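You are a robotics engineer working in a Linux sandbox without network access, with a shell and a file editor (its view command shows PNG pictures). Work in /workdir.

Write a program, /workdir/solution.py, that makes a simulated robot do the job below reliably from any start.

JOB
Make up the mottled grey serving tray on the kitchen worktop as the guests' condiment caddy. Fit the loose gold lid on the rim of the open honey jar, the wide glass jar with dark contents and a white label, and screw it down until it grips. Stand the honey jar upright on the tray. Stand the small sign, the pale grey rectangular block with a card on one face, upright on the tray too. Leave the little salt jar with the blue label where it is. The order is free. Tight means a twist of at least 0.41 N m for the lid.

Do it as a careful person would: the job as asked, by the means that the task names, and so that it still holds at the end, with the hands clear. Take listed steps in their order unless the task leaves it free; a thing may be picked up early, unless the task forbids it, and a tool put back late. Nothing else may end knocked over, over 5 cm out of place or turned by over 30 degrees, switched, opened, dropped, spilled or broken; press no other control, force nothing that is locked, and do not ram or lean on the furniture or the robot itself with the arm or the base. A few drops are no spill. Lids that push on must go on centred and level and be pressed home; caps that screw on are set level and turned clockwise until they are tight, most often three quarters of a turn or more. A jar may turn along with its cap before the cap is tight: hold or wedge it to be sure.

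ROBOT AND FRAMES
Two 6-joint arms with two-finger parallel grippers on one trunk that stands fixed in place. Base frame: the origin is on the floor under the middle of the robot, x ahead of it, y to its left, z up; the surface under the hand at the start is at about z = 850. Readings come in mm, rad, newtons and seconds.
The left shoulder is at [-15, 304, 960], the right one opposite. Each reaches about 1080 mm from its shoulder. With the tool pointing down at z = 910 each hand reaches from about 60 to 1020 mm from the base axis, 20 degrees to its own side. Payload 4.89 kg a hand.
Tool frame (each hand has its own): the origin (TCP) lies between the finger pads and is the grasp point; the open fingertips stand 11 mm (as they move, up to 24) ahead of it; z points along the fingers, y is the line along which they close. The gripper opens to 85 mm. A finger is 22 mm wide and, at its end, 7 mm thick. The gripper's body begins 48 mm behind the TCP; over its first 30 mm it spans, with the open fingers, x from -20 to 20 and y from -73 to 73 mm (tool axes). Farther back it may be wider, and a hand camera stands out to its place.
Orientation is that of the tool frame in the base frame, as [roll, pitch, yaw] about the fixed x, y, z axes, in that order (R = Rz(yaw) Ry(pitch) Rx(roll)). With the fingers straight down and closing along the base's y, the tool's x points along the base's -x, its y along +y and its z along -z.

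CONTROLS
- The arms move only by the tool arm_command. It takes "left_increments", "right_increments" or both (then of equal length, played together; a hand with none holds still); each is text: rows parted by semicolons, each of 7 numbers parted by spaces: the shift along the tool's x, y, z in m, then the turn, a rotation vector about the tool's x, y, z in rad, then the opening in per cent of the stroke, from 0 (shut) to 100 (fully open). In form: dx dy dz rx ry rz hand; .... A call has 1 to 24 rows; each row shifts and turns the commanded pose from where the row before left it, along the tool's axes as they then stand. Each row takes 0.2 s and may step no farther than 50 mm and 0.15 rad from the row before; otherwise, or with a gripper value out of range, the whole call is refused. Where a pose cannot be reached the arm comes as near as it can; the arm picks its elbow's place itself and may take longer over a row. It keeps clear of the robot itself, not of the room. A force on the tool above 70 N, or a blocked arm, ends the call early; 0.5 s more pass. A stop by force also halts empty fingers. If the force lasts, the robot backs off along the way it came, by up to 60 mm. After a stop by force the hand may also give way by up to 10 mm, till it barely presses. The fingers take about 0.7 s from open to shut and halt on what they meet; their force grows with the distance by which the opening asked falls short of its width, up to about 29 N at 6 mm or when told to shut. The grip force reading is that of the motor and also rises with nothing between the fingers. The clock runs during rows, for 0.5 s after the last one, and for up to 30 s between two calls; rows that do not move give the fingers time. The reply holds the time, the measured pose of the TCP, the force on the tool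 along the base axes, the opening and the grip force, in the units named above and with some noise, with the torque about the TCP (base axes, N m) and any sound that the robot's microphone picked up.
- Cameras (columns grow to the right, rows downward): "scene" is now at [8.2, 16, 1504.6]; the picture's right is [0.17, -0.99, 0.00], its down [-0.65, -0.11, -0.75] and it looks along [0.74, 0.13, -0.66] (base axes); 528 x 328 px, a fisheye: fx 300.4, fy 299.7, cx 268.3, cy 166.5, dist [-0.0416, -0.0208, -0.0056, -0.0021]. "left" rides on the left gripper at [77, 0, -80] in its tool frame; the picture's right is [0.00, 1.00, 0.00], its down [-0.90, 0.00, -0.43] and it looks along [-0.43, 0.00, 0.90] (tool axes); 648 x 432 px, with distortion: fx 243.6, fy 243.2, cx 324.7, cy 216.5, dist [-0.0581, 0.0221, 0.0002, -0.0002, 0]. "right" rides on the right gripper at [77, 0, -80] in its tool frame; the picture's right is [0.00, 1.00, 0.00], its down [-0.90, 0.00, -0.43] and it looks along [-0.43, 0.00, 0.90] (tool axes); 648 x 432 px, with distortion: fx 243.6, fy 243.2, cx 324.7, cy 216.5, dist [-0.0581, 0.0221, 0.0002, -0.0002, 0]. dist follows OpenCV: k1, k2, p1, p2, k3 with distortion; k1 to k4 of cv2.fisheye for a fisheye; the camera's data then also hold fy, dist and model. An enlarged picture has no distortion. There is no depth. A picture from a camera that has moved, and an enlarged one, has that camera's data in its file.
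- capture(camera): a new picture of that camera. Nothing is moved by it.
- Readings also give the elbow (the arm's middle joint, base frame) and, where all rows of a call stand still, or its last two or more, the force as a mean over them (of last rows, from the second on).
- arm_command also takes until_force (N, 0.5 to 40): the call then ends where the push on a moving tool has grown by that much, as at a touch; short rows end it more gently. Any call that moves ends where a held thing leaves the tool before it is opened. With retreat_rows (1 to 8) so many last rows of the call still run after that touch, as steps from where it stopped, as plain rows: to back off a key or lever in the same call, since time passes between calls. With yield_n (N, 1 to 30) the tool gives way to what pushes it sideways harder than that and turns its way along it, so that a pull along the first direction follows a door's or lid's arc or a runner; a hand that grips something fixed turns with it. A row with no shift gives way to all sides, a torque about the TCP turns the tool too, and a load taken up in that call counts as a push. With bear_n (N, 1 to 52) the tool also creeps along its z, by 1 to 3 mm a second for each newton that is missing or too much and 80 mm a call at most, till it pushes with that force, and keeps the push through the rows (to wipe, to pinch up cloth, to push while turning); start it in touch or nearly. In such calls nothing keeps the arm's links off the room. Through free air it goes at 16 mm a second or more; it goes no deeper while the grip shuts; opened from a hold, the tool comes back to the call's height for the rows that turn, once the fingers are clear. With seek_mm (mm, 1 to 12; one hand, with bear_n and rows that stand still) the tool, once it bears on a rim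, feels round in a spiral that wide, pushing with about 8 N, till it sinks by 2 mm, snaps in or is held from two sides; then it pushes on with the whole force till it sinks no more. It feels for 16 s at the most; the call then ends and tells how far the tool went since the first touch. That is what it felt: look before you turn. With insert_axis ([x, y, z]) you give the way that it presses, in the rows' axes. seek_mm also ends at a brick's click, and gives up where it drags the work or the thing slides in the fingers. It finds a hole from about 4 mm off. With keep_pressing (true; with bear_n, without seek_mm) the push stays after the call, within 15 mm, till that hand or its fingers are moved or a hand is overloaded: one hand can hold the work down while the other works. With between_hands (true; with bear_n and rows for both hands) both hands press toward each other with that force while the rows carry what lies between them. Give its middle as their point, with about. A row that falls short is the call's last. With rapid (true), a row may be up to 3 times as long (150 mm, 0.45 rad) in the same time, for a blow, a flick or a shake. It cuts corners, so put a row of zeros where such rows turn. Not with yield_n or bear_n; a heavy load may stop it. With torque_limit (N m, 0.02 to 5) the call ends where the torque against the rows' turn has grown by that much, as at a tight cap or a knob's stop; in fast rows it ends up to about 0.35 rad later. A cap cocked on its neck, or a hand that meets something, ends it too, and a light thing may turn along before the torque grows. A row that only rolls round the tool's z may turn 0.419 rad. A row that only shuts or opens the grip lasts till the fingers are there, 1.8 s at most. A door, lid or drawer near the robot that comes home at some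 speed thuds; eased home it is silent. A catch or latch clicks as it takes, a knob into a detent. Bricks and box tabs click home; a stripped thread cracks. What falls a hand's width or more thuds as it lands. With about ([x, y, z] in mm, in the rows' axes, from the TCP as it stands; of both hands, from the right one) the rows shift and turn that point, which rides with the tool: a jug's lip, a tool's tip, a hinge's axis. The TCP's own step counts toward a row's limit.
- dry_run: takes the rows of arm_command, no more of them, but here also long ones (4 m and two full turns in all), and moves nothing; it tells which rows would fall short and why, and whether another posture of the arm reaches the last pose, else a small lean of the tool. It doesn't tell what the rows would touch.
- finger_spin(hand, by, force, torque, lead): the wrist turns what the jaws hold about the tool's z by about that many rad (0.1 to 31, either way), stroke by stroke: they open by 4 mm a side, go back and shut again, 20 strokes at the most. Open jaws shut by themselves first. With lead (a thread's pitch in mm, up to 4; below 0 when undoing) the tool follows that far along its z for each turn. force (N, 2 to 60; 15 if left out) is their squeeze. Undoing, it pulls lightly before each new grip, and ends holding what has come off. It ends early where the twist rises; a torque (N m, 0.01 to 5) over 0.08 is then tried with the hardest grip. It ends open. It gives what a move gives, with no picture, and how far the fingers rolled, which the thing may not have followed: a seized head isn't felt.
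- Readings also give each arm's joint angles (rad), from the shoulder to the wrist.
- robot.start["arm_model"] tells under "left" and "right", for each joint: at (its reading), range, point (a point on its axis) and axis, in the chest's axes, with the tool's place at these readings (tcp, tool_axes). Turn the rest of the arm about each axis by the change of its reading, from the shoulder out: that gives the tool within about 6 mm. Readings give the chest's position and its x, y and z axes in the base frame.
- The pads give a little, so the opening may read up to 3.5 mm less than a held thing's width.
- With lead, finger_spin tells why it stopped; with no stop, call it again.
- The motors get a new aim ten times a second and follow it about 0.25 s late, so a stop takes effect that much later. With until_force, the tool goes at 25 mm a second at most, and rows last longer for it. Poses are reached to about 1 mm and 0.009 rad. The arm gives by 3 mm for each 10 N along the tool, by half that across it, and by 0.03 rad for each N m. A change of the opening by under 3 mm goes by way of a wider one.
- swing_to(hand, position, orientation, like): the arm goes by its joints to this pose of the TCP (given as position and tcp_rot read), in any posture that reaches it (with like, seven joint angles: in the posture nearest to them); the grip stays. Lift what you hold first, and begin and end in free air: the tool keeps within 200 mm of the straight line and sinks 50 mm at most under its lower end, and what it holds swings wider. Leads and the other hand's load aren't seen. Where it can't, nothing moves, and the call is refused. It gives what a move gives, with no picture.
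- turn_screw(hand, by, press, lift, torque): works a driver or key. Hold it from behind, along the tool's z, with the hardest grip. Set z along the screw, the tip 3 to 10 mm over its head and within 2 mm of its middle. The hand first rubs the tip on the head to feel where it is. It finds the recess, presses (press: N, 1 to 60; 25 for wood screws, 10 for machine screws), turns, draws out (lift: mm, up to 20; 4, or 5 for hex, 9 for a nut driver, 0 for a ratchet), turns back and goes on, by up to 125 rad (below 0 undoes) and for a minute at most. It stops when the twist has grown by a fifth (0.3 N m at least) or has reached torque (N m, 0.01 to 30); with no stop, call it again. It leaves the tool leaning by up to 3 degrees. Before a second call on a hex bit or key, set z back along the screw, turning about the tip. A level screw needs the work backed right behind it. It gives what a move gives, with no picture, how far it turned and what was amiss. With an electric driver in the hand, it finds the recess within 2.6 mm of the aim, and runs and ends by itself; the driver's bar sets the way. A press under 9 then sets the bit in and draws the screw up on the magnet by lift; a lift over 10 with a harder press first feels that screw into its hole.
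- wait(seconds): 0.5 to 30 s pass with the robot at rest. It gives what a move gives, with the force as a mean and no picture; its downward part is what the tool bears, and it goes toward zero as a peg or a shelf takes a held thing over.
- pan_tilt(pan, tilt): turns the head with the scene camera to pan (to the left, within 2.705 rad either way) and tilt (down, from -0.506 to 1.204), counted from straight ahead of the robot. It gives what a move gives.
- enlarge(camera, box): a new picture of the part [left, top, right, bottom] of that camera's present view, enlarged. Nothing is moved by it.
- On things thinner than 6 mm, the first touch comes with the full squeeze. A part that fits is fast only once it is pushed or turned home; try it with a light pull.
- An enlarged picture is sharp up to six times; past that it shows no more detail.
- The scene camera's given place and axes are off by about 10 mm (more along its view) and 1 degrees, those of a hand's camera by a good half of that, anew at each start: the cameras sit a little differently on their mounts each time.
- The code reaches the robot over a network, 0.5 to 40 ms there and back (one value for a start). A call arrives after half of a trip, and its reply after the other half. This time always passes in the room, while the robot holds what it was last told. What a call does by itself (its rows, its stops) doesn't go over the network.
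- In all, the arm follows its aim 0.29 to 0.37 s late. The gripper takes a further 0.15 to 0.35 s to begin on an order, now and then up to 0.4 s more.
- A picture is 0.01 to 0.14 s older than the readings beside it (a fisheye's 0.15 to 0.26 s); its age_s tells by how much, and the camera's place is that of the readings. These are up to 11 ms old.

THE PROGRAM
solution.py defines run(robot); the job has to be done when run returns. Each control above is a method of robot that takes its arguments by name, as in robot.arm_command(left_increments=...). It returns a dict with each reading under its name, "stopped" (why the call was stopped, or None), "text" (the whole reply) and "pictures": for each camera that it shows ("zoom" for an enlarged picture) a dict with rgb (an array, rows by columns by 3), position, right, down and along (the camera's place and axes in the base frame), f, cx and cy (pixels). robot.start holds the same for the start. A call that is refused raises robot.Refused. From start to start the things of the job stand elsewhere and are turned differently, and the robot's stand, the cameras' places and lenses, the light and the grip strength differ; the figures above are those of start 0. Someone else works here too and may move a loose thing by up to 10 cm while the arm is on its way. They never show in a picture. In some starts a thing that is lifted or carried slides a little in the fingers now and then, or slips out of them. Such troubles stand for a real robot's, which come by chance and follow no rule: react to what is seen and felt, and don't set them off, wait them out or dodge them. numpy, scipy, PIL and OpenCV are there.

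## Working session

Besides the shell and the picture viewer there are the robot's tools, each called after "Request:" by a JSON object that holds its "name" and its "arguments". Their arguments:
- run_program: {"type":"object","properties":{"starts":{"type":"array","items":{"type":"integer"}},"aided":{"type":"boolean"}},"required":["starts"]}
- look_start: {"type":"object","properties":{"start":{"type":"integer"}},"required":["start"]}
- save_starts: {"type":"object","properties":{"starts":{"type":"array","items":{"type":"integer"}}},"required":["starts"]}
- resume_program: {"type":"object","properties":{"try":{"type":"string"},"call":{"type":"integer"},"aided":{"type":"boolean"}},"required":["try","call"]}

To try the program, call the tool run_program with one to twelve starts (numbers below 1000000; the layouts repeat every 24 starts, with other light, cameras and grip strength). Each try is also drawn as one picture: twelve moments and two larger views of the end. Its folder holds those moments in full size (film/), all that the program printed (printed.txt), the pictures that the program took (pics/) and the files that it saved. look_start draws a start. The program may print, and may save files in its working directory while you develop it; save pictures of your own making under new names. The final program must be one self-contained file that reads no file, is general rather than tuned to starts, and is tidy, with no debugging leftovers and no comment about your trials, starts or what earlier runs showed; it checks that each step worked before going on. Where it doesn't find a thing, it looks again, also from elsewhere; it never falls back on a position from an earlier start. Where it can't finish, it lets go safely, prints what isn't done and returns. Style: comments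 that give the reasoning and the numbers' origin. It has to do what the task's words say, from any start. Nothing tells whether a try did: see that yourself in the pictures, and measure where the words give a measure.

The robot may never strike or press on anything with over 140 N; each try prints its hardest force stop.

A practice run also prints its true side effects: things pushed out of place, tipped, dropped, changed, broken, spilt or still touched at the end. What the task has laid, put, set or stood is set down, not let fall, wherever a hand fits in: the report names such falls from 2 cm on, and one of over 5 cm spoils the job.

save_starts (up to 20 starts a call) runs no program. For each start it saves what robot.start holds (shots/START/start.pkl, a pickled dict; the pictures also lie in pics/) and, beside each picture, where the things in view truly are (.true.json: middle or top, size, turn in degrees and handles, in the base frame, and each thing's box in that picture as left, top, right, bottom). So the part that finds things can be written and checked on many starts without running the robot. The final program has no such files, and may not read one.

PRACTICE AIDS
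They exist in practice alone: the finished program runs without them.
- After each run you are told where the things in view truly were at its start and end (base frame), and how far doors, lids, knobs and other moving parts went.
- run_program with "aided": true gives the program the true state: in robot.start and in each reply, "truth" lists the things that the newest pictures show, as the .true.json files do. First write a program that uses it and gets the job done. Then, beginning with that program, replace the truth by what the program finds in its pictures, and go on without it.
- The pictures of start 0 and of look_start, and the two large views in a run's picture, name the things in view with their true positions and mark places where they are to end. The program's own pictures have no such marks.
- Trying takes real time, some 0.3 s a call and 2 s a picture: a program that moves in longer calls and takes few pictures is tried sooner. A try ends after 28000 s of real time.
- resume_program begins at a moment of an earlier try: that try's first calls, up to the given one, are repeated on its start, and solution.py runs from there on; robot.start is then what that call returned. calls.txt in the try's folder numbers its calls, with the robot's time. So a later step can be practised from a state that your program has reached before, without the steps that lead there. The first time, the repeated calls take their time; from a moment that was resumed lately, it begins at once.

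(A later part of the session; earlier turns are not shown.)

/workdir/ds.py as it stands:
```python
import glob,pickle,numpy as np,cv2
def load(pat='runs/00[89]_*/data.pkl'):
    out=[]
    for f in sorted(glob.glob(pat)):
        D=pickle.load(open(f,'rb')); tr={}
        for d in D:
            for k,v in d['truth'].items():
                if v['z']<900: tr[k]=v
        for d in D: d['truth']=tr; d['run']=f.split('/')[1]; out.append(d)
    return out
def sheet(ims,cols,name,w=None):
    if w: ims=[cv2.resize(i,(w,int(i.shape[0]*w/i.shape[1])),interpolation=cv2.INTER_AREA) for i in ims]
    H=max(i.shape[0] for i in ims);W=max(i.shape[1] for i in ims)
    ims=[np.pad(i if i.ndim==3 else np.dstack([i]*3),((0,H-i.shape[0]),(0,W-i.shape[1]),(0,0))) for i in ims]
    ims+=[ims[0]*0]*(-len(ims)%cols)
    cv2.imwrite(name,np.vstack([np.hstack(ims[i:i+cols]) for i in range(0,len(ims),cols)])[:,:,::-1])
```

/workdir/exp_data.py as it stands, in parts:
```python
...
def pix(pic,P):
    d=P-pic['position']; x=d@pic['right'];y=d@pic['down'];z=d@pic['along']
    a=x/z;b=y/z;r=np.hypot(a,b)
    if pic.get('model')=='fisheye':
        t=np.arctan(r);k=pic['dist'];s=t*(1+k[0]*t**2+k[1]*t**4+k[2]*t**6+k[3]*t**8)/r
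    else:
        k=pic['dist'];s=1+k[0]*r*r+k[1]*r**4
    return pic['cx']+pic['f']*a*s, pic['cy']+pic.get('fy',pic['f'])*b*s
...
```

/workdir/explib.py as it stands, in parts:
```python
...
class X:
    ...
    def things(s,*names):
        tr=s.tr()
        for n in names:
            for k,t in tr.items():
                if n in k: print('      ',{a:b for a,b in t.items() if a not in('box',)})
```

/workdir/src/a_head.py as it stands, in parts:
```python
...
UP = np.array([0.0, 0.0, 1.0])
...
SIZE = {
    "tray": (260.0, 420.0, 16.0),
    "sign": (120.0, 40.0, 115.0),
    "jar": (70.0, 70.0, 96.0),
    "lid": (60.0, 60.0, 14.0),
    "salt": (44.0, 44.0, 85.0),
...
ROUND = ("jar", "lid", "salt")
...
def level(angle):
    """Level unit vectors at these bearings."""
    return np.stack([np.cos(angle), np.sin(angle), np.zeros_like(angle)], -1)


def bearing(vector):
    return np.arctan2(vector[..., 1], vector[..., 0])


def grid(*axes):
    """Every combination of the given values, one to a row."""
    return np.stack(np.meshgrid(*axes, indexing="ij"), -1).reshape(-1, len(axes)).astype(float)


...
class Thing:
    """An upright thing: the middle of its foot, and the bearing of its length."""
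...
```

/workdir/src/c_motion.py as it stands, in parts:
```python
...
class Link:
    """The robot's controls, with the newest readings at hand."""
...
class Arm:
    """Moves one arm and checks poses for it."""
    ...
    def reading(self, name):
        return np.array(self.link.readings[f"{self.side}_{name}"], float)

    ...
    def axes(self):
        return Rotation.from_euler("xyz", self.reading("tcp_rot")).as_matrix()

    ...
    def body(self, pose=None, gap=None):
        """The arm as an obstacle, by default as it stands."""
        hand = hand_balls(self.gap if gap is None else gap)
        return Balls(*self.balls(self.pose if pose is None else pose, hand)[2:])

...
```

View /workdir/pics/a.png

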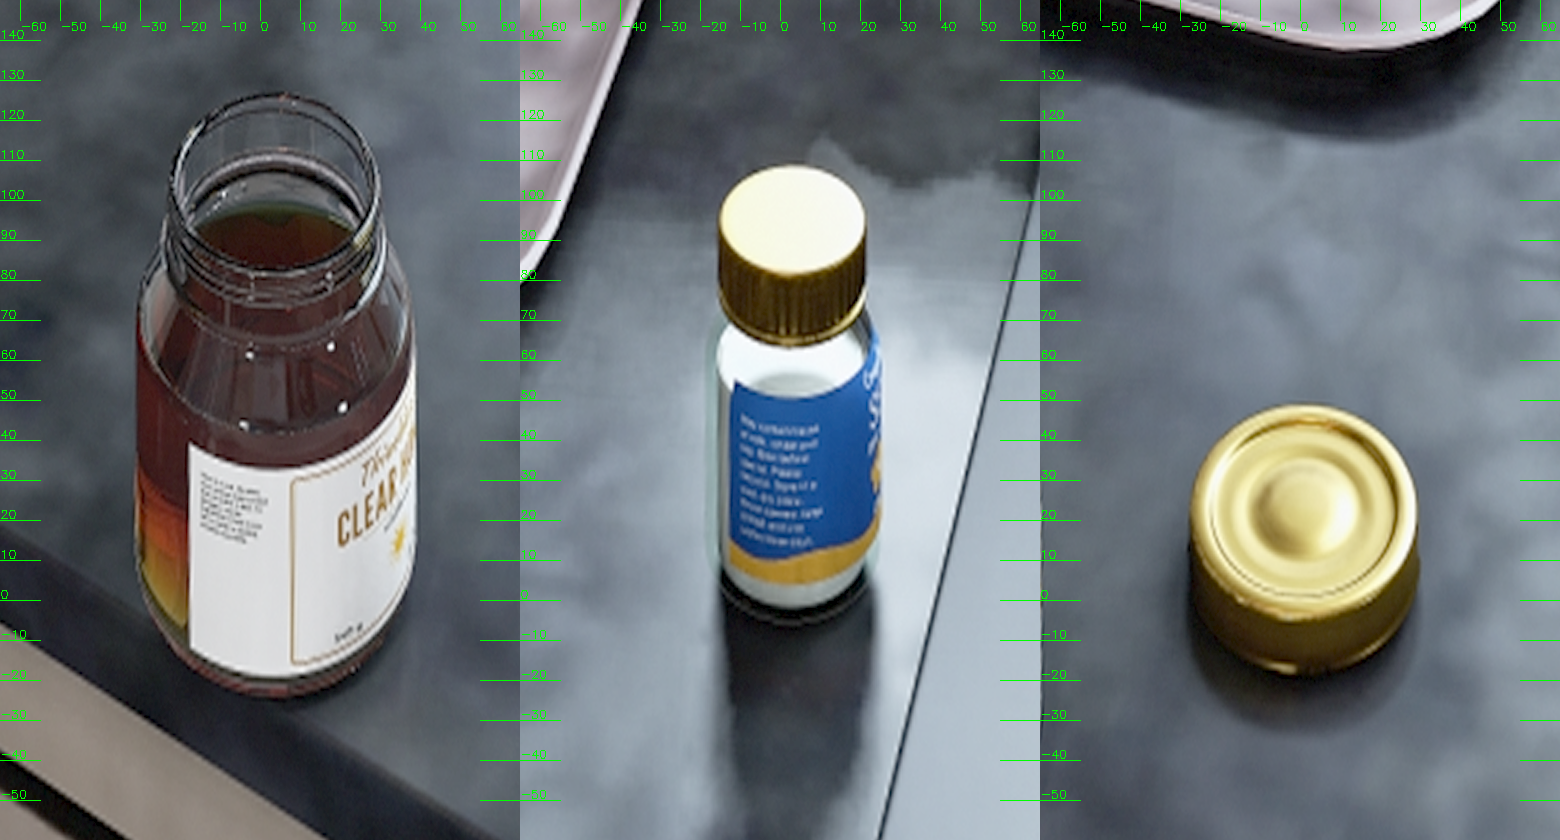

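```bash
cd /workdir; cat > src/d_vision.py <<'E'
# ---------------------------------------------------------------------------- seeing

class Model:
    """What a kind of thing looks like: samples of its edges and of its coloured faces.

    An edge sample is a point, its direction and the normals of the two faces that meet
    there. A round model is always turned with its x axis toward the camera.
    """

    def __init__(self):
        self.edges = np.empty((0, 4, 3))
        self.patches = {}

    def edge(self, *parts):
        self.edges = np.concatenate([self.edges, np.stack(np.broadcast_arrays(*parts), 1)])
        return self

    def ring(self, radius, height, upper=UP):
        out = level(np.linspace(0, 2 * np.pi, 28, endpoint=False))
        return self.edge(radius * out + height * UP, np.cross(UP, out), out, out if upper is None else upper)

    def flanks(self, radius, low, high):
        points = grid([0], [-radius, radius], np.linspace(low, high, 8))
        return self.edge(points, UP, level(np.zeros(1)), -level(np.zeros(1)))

    def patch(self, colour, points, normals=UP):
        both = np.stack(np.broadcast_arrays(points, normals), 1)
        self.patches[colour] = np.concatenate([self.patches.get(colour, both[:0]), both])
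        return self

    def disc(self, colour, radius, height):
        polar = grid(np.linspace(0, 2 * np.pi, 8, endpoint=False), [0.45 * radius, 0.85 * radius])
        return self.patch(colour, level(polar[:, 0]) * polar[:, 1:] + height * UP)

    def band(self, colour, radius, low, high):
        spots = grid(np.linspace(-0.9, 0.9, 7), np.linspace(low, high, 4))
        return self.patch(colour, radius * level(spots[:, 0]) + spots[:, 1:] * UP, level(spots[:, 0]))

    def block(self, colour, size):
        half = np.array(size) / 2
        for k in range(3):
            along, first, second = np.roll(np.eye(3), -k, axis=0)
            run = np.outer(np.linspace(-0.85, 0.85, int(size[k] / 12) + 1), along)
            for a, b in grid([-1, 1], [-1, 1]):
                self.edge((run + a * first + b * second) * half + half[2] * UP, along, a * first, b * second)
            spots = grid([-0.75, -0.25, 0.25, 0.75], [-0.75, -0.25, 0.25, 0.75]) @ [first, second]
            for way in (-1, 1):
                self.patch(colour, (spots + way * along) * half + half[2] * UP, way * along)
        return self

    def dish(self, colour, size, corner):
        """A rectangle with round corners."""
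        inner = np.array([size[0] / 2 - corner, size[1] / 2 - corner, 0])
        for quarter in np.arange(4) * np.pi / 2:
            out = level(quarter + np.linspace(0, np.pi / 2, 5))
            arc = np.sign(out[2]) * inner + corner * out + size[2] * UP
            self.edge(arc, np.cross(UP, out), UP, -UP)
            ahead = np.cross(UP, out[-1])
            side = np.outer(np.linspace(0.08, 0.92, 12) * 2 * np.abs(ahead @ inner), ahead)
            self.edge(arc[-1] + side, ahead, UP, -UP)
        spots = grid(np.linspace(-0.44, 0.44, 7), np.linspace(-0.46, 0.46, 11), [0.6]) * size
        return self.patch(colour, spots[np.linalg.norm(np.maximum(np.abs(spots) - inner, 0), axis=1) < corner])


def jar_body():
    """Radius 35 mm up to the shoulder at 68 mm; the label runs from 10 to 58 mm."""
    return Model().ring(35, 68).ring(34, 5, None).flanks(35, 6, 66).band("honey or label", 35, 14, 54)


# Radii and heights are measured in enlarged pictures of the things.
MODELS = {
    "tray": Model().dish("mauve", SIZE["tray"], 62),
    "sign": Model().block("pale", SIZE["sign"]),
    "jar": jar_body().ring(25, 96).ring(25, 81).disc("honey", 16, 70),
    "shut jar": jar_body().ring(28.5, 99).disc("gold", 28, 100),
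    "lid": Model().ring(28.5, 13).ring(29.7, 0, None).disc("gold", 28, 14),
    "salt": Model().ring(18.5, 85).ring(20, 4, None).flanks(18.5, 68, 85).flanks(21, 6, 58)
                   .disc("gold", 17, 85).band("blue", 22, 20, 52),
}


def ramp(values, low, high):
    return np.clip((values - low) / (high - low), 0, 1)


def colour_maps(rgb):
    """How much each pixel looks like each surface, from 0 to 1.

    Ratios between the channels are used, as brightness varies from start to start. The
    worktop, walls and floor are grey, so the picture's median hue is its colour cast.
    """
    soft = cv2.GaussianBlur(rgb.astype(np.float32), (0, 0), 0.8)
    lit = soft[::4, ::4][(soft[::4, ::4].min(-1) > 20) & (soft[::4, ::4].max(-1) < 245)]
    cast = np.median(lit / lit.mean(-1, keepdims=True), 0) if len(lit) else np.ones(3)
    red, green, blue = np.moveaxis(soft / np.clip(cast, 0.93, 1.07).astype(np.float32), -1, 0)
    most, least = np.maximum(np.maximum(red, green), blue), np.minimum(np.minimum(red, green), blue)
    dull = 1 - ramp((most - least) / (most + 10), 0.22, 0.34)
    mauve = ramp(((red + blue) / 2 - green) / (green + 10), 0.0, 0.045) * dull * ramp(most, 40, 65)
    honey = ramp((red - np.maximum(green, blue)) / (red + 8), 0.06, 0.25) * (1 - ramp(green, 70, 110))
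    white = ramp(least, 70, 120) * dull
    return {
        "mauve": mauve,
        "pale": np.maximum(mauve * ramp(most, 55, 85), 0.8 * white),
        "gold": ramp((np.minimum(red, green) - blue) / (most + 15), 0.08, 0.25) * ramp(green / (red + 1), 0.55, 0.68),
        "blue": ramp((blue - red) / (blue + 20), 0.25, 0.5),
        "honey": honey,
        "honey or label": np.maximum(honey, 0.8 * white),
    }


def edge_field(rgb):
    """Edge strength (0 to 1) times the cosine and sine of twice the edge normal's angle.

    The logarithm makes an edge between two dark things count as much as a bright one;
    0.04 a pixel is well above the slope of the worktop's mottling and the cameras' grain.
    """
    shade = cv2.GaussianBlur(np.log(rgb.astype(np.float32) + 14), (0, 0), 0.8)
    gx, gy = cv2.Sobel(shade, -1, 1, 0) / 8, cv2.Sobel(shade, -1, 0, 1) / 8
    cos, sin, energy = (cv2.GaussianBlur(part.mean(-1), (0, 0), 0.8)
                        for part in (gx * gx - gy * gy, 2 * gx * gy, gx * gx + gy * gy))
    weight = 1 / (energy + 0.04 ** 2)
    return cos * weight, sin * weight


def read(image, pixels):
    """The image's values at pixels, interpolated."""
    flat = pixels.reshape(-1, pixels.shape[-2], 2).astype(np.float32)
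    values = [cv2.remap(image, flat[k:k + 30000], None, cv2.INTER_LINEAR) for k in range(0, len(flat), 30000)]
    return np.concatenate(values).reshape(pixels.shape[:-1] + image.shape[2:])


class View:
    """A picture, with the means to find things in it."""

    def __init__(self, picture, blockers=()):
        self.picture = picture
        self.rgb = picture["rgb"]
        self.eye = np.array(picture["position"], float)
        self.axes = np.array([picture["right"], picture["down"], picture["along"]], float)
        self.colours = colour_maps(self.rgb)
        self.edges = edge_field(self.rgb)
        self.open = np.ones(self.rgb.shape[:2], np.float32)     # 0 where the robot is in the way
        for balls in blockers:
            self.blank(balls)

    def project(self, points):
        """Pixels of points; those behind the camera or far outside its field land off the picture."""
        own = (points - self.eye) @ self.axes.T
        flat = own[..., :2] / np.maximum(own[..., 2:], 1e-3)
        radius = np.maximum(np.linalg.norm(flat, axis=-1, keepdims=True), 1e-9)
        lens, model = self.picture.get("dist"), self.picture.get("model")
        if model == "fisheye":
            angle = np.minimum(np.arctan(radius), 1.25)
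            flat = flat * angle / radius * np.polyval([*lens[3::-1], 1], angle ** 2)
        elif model == "radial":
            flat = flat * np.polyval([lens[1], lens[0], 1], np.minimum(radius, 2.5) ** 2)
        focal = self.picture["f"], self.picture.get("fy", self.picture["f"])
        return np.clip(flat * focal + (self.picture["cx"], self.picture["cy"]), -3000, 3000)

    def blank(self, balls):
        """Marks the parts of the picture that these balls cover."""
        for place, radius in zip(balls.places, balls.radii):
            sight = place - self.eye
            if sight @ self.axes[2] > radius:
                across = np.linalg.svd(sight[None])[2][1:]
                outline = place + (radius + 4) * level(np.linspace(0, 2 * np.pi, 16))[:, :2] @ across
                cv2.fillConvexPoly(self.open, self.project(outline).round().astype(np.int32), 0)

    def sees(self, points):
        return read(self.open, self.project(points)) > 0.5

    def placed(self, name, poses):
        """The rotations of a model at poses (x, y, z, yaw), and the camera in its own axes."""
        toward = self.eye - poses[:, :3]
        yaw = poses[:, 3] if name in ("tray", "sign") else bearing(toward)
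        turns = Rotation.from_rotvec(np.outer(yaw, UP)).as_matrix()
        return np.swapaxes(turns, 1, 2), toward[:, None] @ turns

    def colour_score(self, name, poses):
        """The share of a model's visible faces that have their colour, at each pose."""
        turns, eye = self.placed(name, poses)
        shares = []
        for colour, patch in MODELS[name].patches.items():
            sight = eye - patch[:, 0]
            facing = np.maximum((sight * patch[:, 1]).sum(-1) / np.linalg.norm(sight, axis=-1), 0)
            pixels = self.project(poses[:, None, :3] + patch[:, 0] @ turns)
            weight = facing * read(self.open, pixels)
            shares.append([(weight * read(self.colours[colour], pixels)).sum(-1),
                           np.maximum(weight.sum(-1), 0.6 * facing.sum(-1))])
        found, possible = np.sum(shares, 0)
        return found / (possible + 1e-6)

    def edge_score(self, name, poses):
        """The share of a model's visible outline that has a matching edge, at each pose."""
        turns, eye = self.placed(name, poses)
        point, along, first, second = np.moveaxis(MODELS[name].edges, 1, 0)
        faces = sum((((eye - point) * normal).sum(-1) > 0).astype(int) for normal in (first, second))
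        pixels = self.project(poses[:, None, :3] + point @ turns)
        du, dv = np.moveaxis(self.project(poses[:, None, :3] + (point + along) @ turns) - pixels, -1, 0)
        length = np.hypot(du, dv) + 1e-9
        match = -(read(self.edges[0], pixels) * (du * du - dv * dv)
                  + read(self.edges[1], pixels) * 2 * du * dv) / length ** 2
        # Between two faces of the sign there is hardly an edge; its outline is what counts.
        shown = length * ((faces == 1) + (0.2 if name == "sign" else 1.0) * (faces == 2))
        weight = shown * read(self.open, pixels)
        return (weight * np.maximum(match, 0)).sum(-1) / (np.maximum(weight.sum(-1), 0.6 * shown.sum(-1)) + 1e-6)

    def fit(self, name, guess, reach, turn=0.0):
        """The best pose within reach (mm) and turn (rad) of a guess, and its score from 0 to 1."""
        pixel = np.linalg.norm(guess.foot - self.eye) / self.picture["f"]
        arm = max(SIZE[guess.kind][:2]) / 2
        step = max(1.5 * pixel, 2.0, reach / 12, turn * arm / 12)
        best = np.array([[*guess.foot, guess.yaw]])
        while True:
            shifts = step * np.arange(-np.ceil(reach / step), np.ceil(reach / step) + 1)
            turns = step / arm * np.arange(-np.ceil(turn * arm / step), np.ceil(turn * arm / step) + 1)
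            poses = (best[:, None] + grid(shifts, shifts, [0], turns)).reshape(-1, 4)
            colour = self.colour_score(name, poses)
            likely = np.argsort(-colour)[:1500]
            poses, score = poses[likely], self.edge_score(name, poses[likely]) * (0.3 + 0.7 * colour[likely])
            best = poses[np.argsort(-score)[:6]]
            if step < 0.6 * pixel:
                return Thing(guess.kind, *best[0]), float(score.max())
            reach, turn, step = step, (step / arm if turn else 0.0), step / 2

    def find(self, name, kind, spots):
        """The best match among spots (x, y, z): colour picks a few, then each is fitted."""
        yaws = np.arange(0, np.pi, np.pi / 12) if kind not in ROUND else [0.0]
        poses = np.concatenate([np.c_[spots, np.full(len(spots), yaw)] for yaw in yaws])
        colour = self.colour_score(name, poses)
        fits = []
        for _ in range(6):
            if colour.max() < 0.25:
                break
            pose = poses[colour.argmax()]
            fits.append(self.fit(name, Thing(kind, *pose), 30.0, 0.0 if kind in ROUND else 0.3))
            colour[np.linalg.norm(poses[:, :2] - pose[:2], axis=1) < 0.6 * SIZE[kind][0]] = 0
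        return sorted(fits, key=lambda fit: -fit[1])


E
cat > vlib.py <<'E'
from ds import *
import time
exec(''.join(open(f'src/{n}.py').read() for n in ('a_head','b_arm','c_motion','d_vision')))
np.set_printoptions(precision=2,suppress=True,linewidth=200)
class FakeRobot: start=pickle.load(open('shots/0/start.pkl','rb'))
LINK=Link(FakeRobot()); ARMS=[Arm(LINK,s) for s in ('left','right')]
def view_of(d):
    LINK.readings=d['read']
    for a in ARMS: a.flipped=a.reading('joint angles')[5]<0
    return View(d['pic'],[a.body() for a in ARMS])
def draw(img,v,name,t,col=(0,255,0)):
    poses=np.array([[*t.foot,t.yaw]]); turns,eye=v.placed(name,poses)
    point,along,f,s=np.moveaxis(MODELS[name].edges,1,0)
    vis=(((eye-point)*f).sum(-1)>0)|(((eye-point)*s).sum(-1)>0)
    for p in v.project(poses[:,None,:3]+point@turns)[vis]: cv2.circle(img,tuple(int(round(x)) for x in p),0,col,-1)
E
cat > t_maps.py <<'E'
from vlib import *
D=load(); ims=[]
for r,tag in (('009_start46','zoom'),('009_start31','zoom'),('009_start37','sign_wide')):
    d=[d for d in D if d['run']==r and d['tag']==tag][0]; v=view_of(d); sl=slice(100,440) if tag=='zoom' else slice(0,430)
    im=(v.rgb*(0.5+0.5*v.open[...,None])).astype('u1')
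    for k,t in d['truth'].items(): draw(im,v,k,Thing(**t))
    c=v.colours
    a=np.dstack([c['mauve'],c['gold'],c['blue']]); b=np.dstack([c['honey'],np.hypot(*v.edges),c['pale']])
    ims+=[im[sl],(a*255).astype('u1')[sl],(b*255).astype('u1')[sl]]
sheet(ims,3,'pics/a.png',528)
E
python3 t_maps.py
```

```text
(no output)
```

View /workdir/pics/a.png

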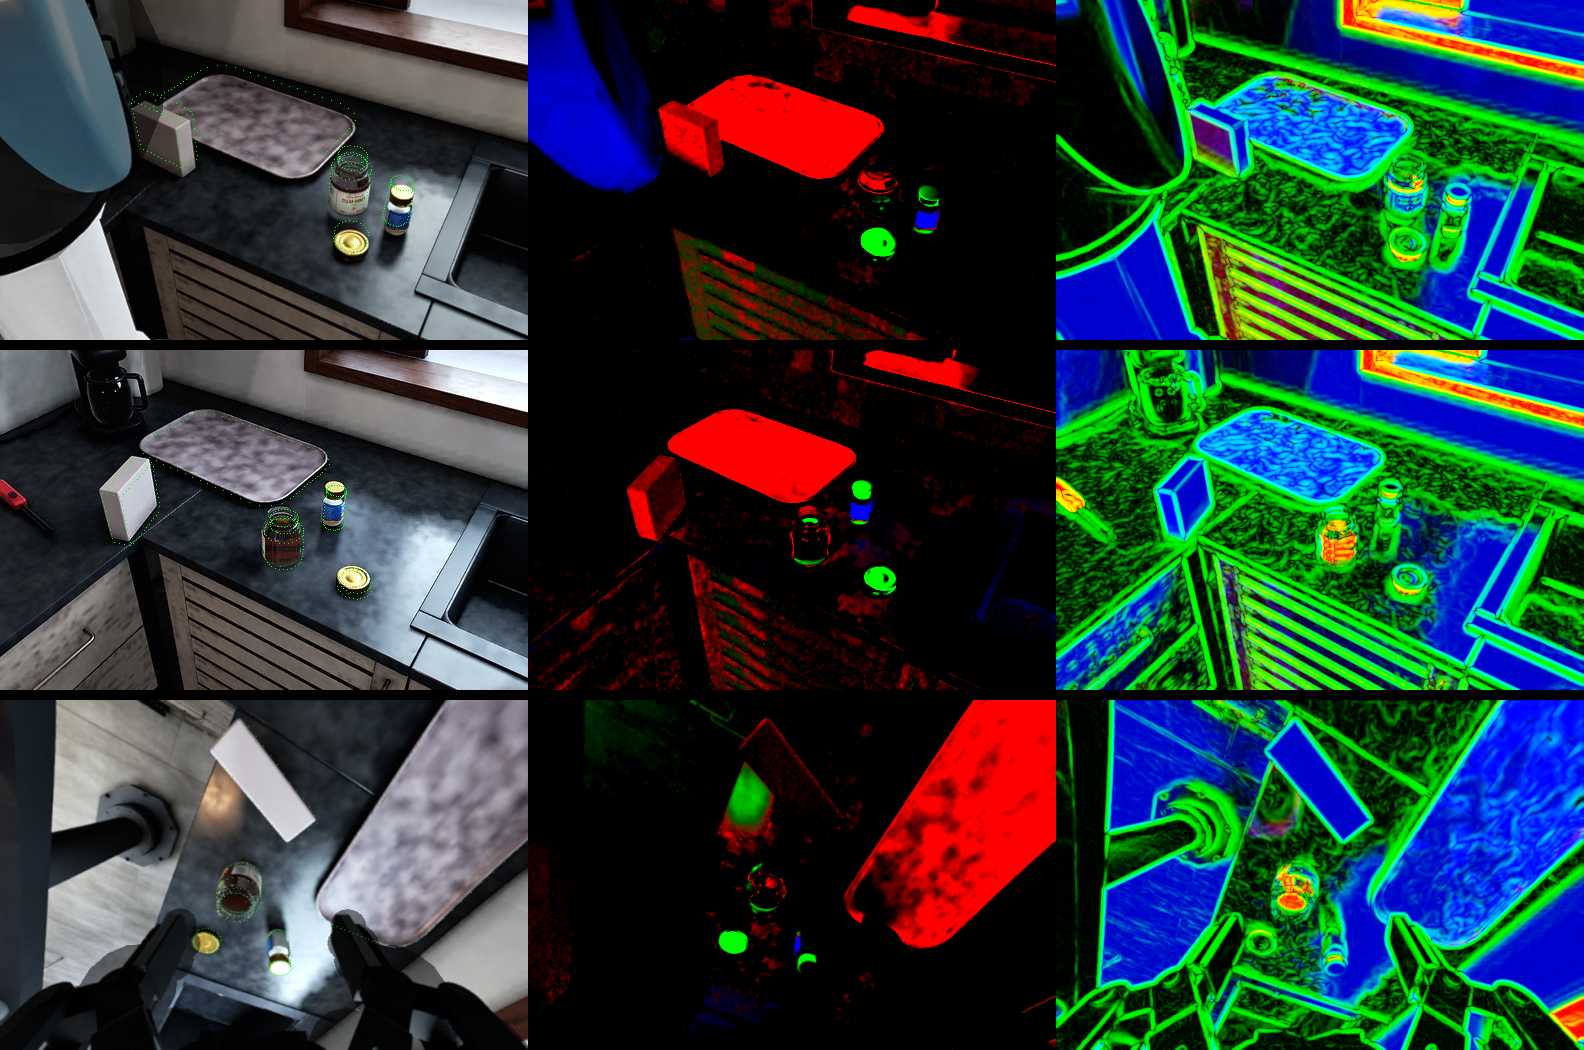

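```bash
cd /workdir && ls && cat src/a_head.py src/b_arm.py
```

```text
ds.py
exp.py
exp_common.py
exp_data.py
explib.py
geo.py
geo2.py
layouts.py
mont.py
pics
runs
shots
show.py
solution.py
src
start0
t_balls.py
t_ik.py
t_maps.py
t_park.py
t_prof.py
vlib.py
"""Make up the condiment caddy: close the honey jar, then stand it and the sign on the tray.

Lengths are in mm, angles in rad, forces in N and twists in N m, all in the base frame.

A hand pose is (x, y, z, heading, tilt). The fingers always close along a level line, so
that what they hold stays upright. The heading is the side on which the hand camera stands
out; a positive tilt leans the fingers toward that side, which turns the camera up.
"""
from dataclasses import dataclass, replace

import cv2
import numpy as np
from scipy.spatial.transform import Rotation

WORKTOP = 850.0                 # height of the worktop, as given with the job
TRAY_FLOOR = WORKTOP + 7.0      # the tray's bottom is 7 mm thick
UP = np.array([0.0, 0.0, 1.0])

# Outer sizes of the things: length, width, height. Jars and lid are round.
SIZE = {
    "tray": (260.0, 420.0, 16.0),
    "sign": (120.0, 40.0, 115.0),
    "jar": (70.0, 70.0, 96.0),
    "lid": (60.0, 60.0, 14.0),
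    "salt": (44.0, 44.0, 85.0),
}
ROUND = ("jar", "lid", "salt")


class Setback(Exception):
    """A step did not work; the hands are made safe and the scene is looked at afresh."""


def wrap(angle):
    return (angle + np.pi) % (2 * np.pi) - np.pi


def level(angle):
    """Level unit vectors at these bearings."""
    return np.stack([np.cos(angle), np.sin(angle), np.zeros_like(angle)], -1)


def bearing(vector):
    return np.arctan2(vector[..., 1], vector[..., 0])


def grid(*axes):
    """Every combination of the given values, one to a row."""
    return np.stack(np.meshgrid(*axes, indexing="ij"), -1).reshape(-1, len(axes)).astype(float)


@dataclass
class Thing:
    """An upright thing: the middle of its foot, and the bearing of its length."""
    kind: str
    x: float
    y: float
    z: float = WORKTOP
    yaw: float = 0.0

    @property
    def foot(self):
        return np.array([self.x, self.y, self.z])

    @property
    def top(self):
        return self.z + SIZE[self.kind][2]

    def local(self, points):
        """Points in the thing's own axes."""
        return (points - self.foot) @ Rotation.from_euler("z", self.yaw).as_matrix()

    def beyond_edge(self, points):
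        """Level distance of points from the thing's footprint; below zero inside it."""
        length, width, _ = SIZE[self.kind]
        own = np.abs(self.local(points))
        if self.kind in ROUND:
            return np.hypot(own[..., 0], own[..., 1]) - length / 2
        return box_distance(own[..., 0] - length / 2, own[..., 1] - width / 2)

    def distance(self, points):
        """Distance of points from the thing; below zero inside it."""
        return box_distance(self.beyond_edge(points), points[..., 2] - self.top)


def box_distance(a, b):
    """Joins the distances beyond two faces that are square to each other."""
    return np.hypot(np.maximum(a, 0), np.maximum(b, 0)) + np.minimum(np.maximum(a, b), 0)


# ---------------------------------------------------------------------------- the arms

# Link lengths as arm_model gives them: upper arm, forearm, the wrist's sideways offset,
# the wrist link, and from the wrist's centre to the TCP.
UPPER_ARM, FOREARM, OFFSET, WRIST, HAND = 425.0, 392.0, 134.0, 100.0, 242.0
STROKE = 85.0                   # the gripper's full opening
SPARE_REACH = 10.0              # arm_model is good to 6 mm, and a straight elbow is unsteady
SPARE_TURN = 0.06               # kept from the ends of each joint's range
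CLEAR = 6.0                     # least planned gap between the robot and anything else
HIGH = WORKTOP + 175.0          # TCP height at which the hand passes over all the things


def tool_axes(poses):
    """Rotation matrices (tool x, y, z as columns) of hand poses."""
    ahead = level(poses[..., 3])
    cos, sin = np.cos(poses[..., 4:5]), np.sin(poses[..., 4:5])
    x, z = ahead * cos + UP * sin, ahead * sin - UP * cos
    return np.stack([x, np.cross(z, x), z], -1)


def shifted(poses, by):
    moved = np.array(poses, float)
    moved[..., :3] += by
    return moved


def backed(poses, distance):
    """The poses drawn back along the fingers."""
    return shifted(poses, -distance * tool_axes(poses)[..., 2])


def raised(poses, height=HIGH):
    return shifted(poses, np.maximum(height - poses[..., 2:3], 0) * UP)


def tip_reach(gap):
    """How far the fingertips stand ahead of the TCP: 11 mm open, 24 mm shut, on a 57 mm link."""
    return np.sqrt(57.0 ** 2 - (gap / 2 - 5.0) ** 2) - 32.0


def hand_balls(gap):
    """Balls (x, y, z, radius in tool axes) that enclose the hand; the fingers come first."""
    pad, tip = gap / 2 + 4, tip_reach(gap)
    fingers = [(x, s * pad, z, 5.0) for s in (-1, 1) for x in (-7, 7) for z in (tip - 5, tip - 18)]
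    links = [(0, s * y, z, r) for s in (-1, 1)
             for y, z, r in ((pad + 9, tip - 38, 14), (pad + 12, -48, 16), (56, -70, 18))]
    palm = [(x, y, -56, 8.0) for x in (-13, 0, 13) for y in (-24, 0, 24)]
    body = [(0, 0, -82, 27)] + [(0, 0, z, 41) for z in (-115, -145, -180, -210)]
    camera = [(80, 0, -90, 26), (55, 0, -115, 14)]
    return np.array(fingers + links + palm + body + camera, float)


FINGER_BALLS = 14               # so many of hand_balls belong to the fingers and their links


def through(*poses):
    """Poses at close steps along straight lines through the given ones."""
    path = [np.array([poses[0]], float)]
    for a, b in zip(poses, poses[1:]):
        steps = max(np.linalg.norm(b[:3] - a[:3]) / 12.0, np.abs(b[3:] - a[3:]).max() / 0.07, 1)
        path.append(np.linspace(a, b, int(np.ceil(steps)) + 1)[1:])
    return np.concatenate(path)


class Kinematics:
    """Closed-form joint angles of one arm, for planning many poses at once.

    The elbow is always up. With the wrist unflipped the arm reaches farthest with the tool
    pointing down; flipped, the wrist lies above a level tool and so clears the worktop.
    """

    def __init__(self, start, side):
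        model = start["arm_model"][side]
        self.base = np.array(start["chest position"]) + model["point"][0]
        self.range = np.array(model["range"])
        self.mirror = 1.0 if side == "right" else -1.0

    def solve(self, poses, flipped=False):
        """Joint angles, the reach left over (below zero: no solution) and balls round the arm."""
        axes = tool_axes(poses)
        x, z = axes[..., 0], axes[..., 2]
        centre = poses[..., :3] - HAND * z - self.base
        radius = np.maximum(np.hypot(centre[..., 0], centre[..., 1]), OFFSET + 1)
        azimuth = bearing(centre) - self.mirror * np.arcsin(OFFSET / radius)
        out, aside = level(azimuth), self.mirror * level(azimuth + np.pi / 2)
        sign = -1.0 if flipped else 1.0
        pitch = sign * np.arccos(np.clip((z * aside).sum(-1), -1, 1))
        lean = np.arctan2(-sign * z[..., 2], sign * (z * out).sum(-1))
        link = out * np.sin(lean)[..., None] + UP * np.cos(lean)[..., None]
        wrist = centre - WRIST * link - OFFSET * aside
        span = np.linalg.norm(wrist, axis=-1)
        bend = np.arccos(np.clip((span ** 2 - UPPER_ARM ** 2 - FOREARM ** 2)
                                 / (2 * UPPER_ARM * FOREARM), -1, 1))
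        lift = (np.arctan2((wrist * out).sum(-1), wrist[..., 2])
                - np.arctan2(FOREARM * np.sin(bend), UPPER_ARM + FOREARM * np.cos(bend)))
        middle = self.range[4].mean()
        nod = wrap(lift + bend + np.pi / 2 - lean - middle) + middle
        roll = self.mirror * np.arctan2((np.cross(x, link) * z).sum(-1), -(x * link).sum(-1))
        joints = np.stack([self.mirror * azimuth, lift, 0 * lift, bend, nod, pitch, roll], -1)

        room = np.minimum(joints - self.range[:, 0], self.range[:, 1] - joints)
        within = np.delete(room, 2, -1).min(-1) > SPARE_TURN        # joint 3 is a dummy
        # Near a straight wrist, or near the base axis, small steps need large joint turns.
        steady = (np.abs(np.sin(pitch)) > 0.35) & (radius > 280)
        spare = np.where(within & steady, UPPER_ARM + FOREARM - span - SPARE_REACH, -1.0)

        elbow = UPPER_ARM * (out * np.sin(lift)[..., None] + UP * np.cos(lift)[..., None])
        parts = [(centre - 15 * z, 50), (centre + 25 * link, 44), (centre - 55 * link, 46),
                 (centre - WRIST * link, 60), (wrist + 65 * aside, 46), (wrist, 62),
                 (elbow, 75), (elbow + 150 * aside, 80)]
        parts += [(wrist + (elbow - wrist) * k / 6, 48) for k in range(1, 6)]
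        places = np.stack([place for place, _ in parts], -2) + self.base
        return joints, spare, (places, np.array([size for _, size in parts], float))
```

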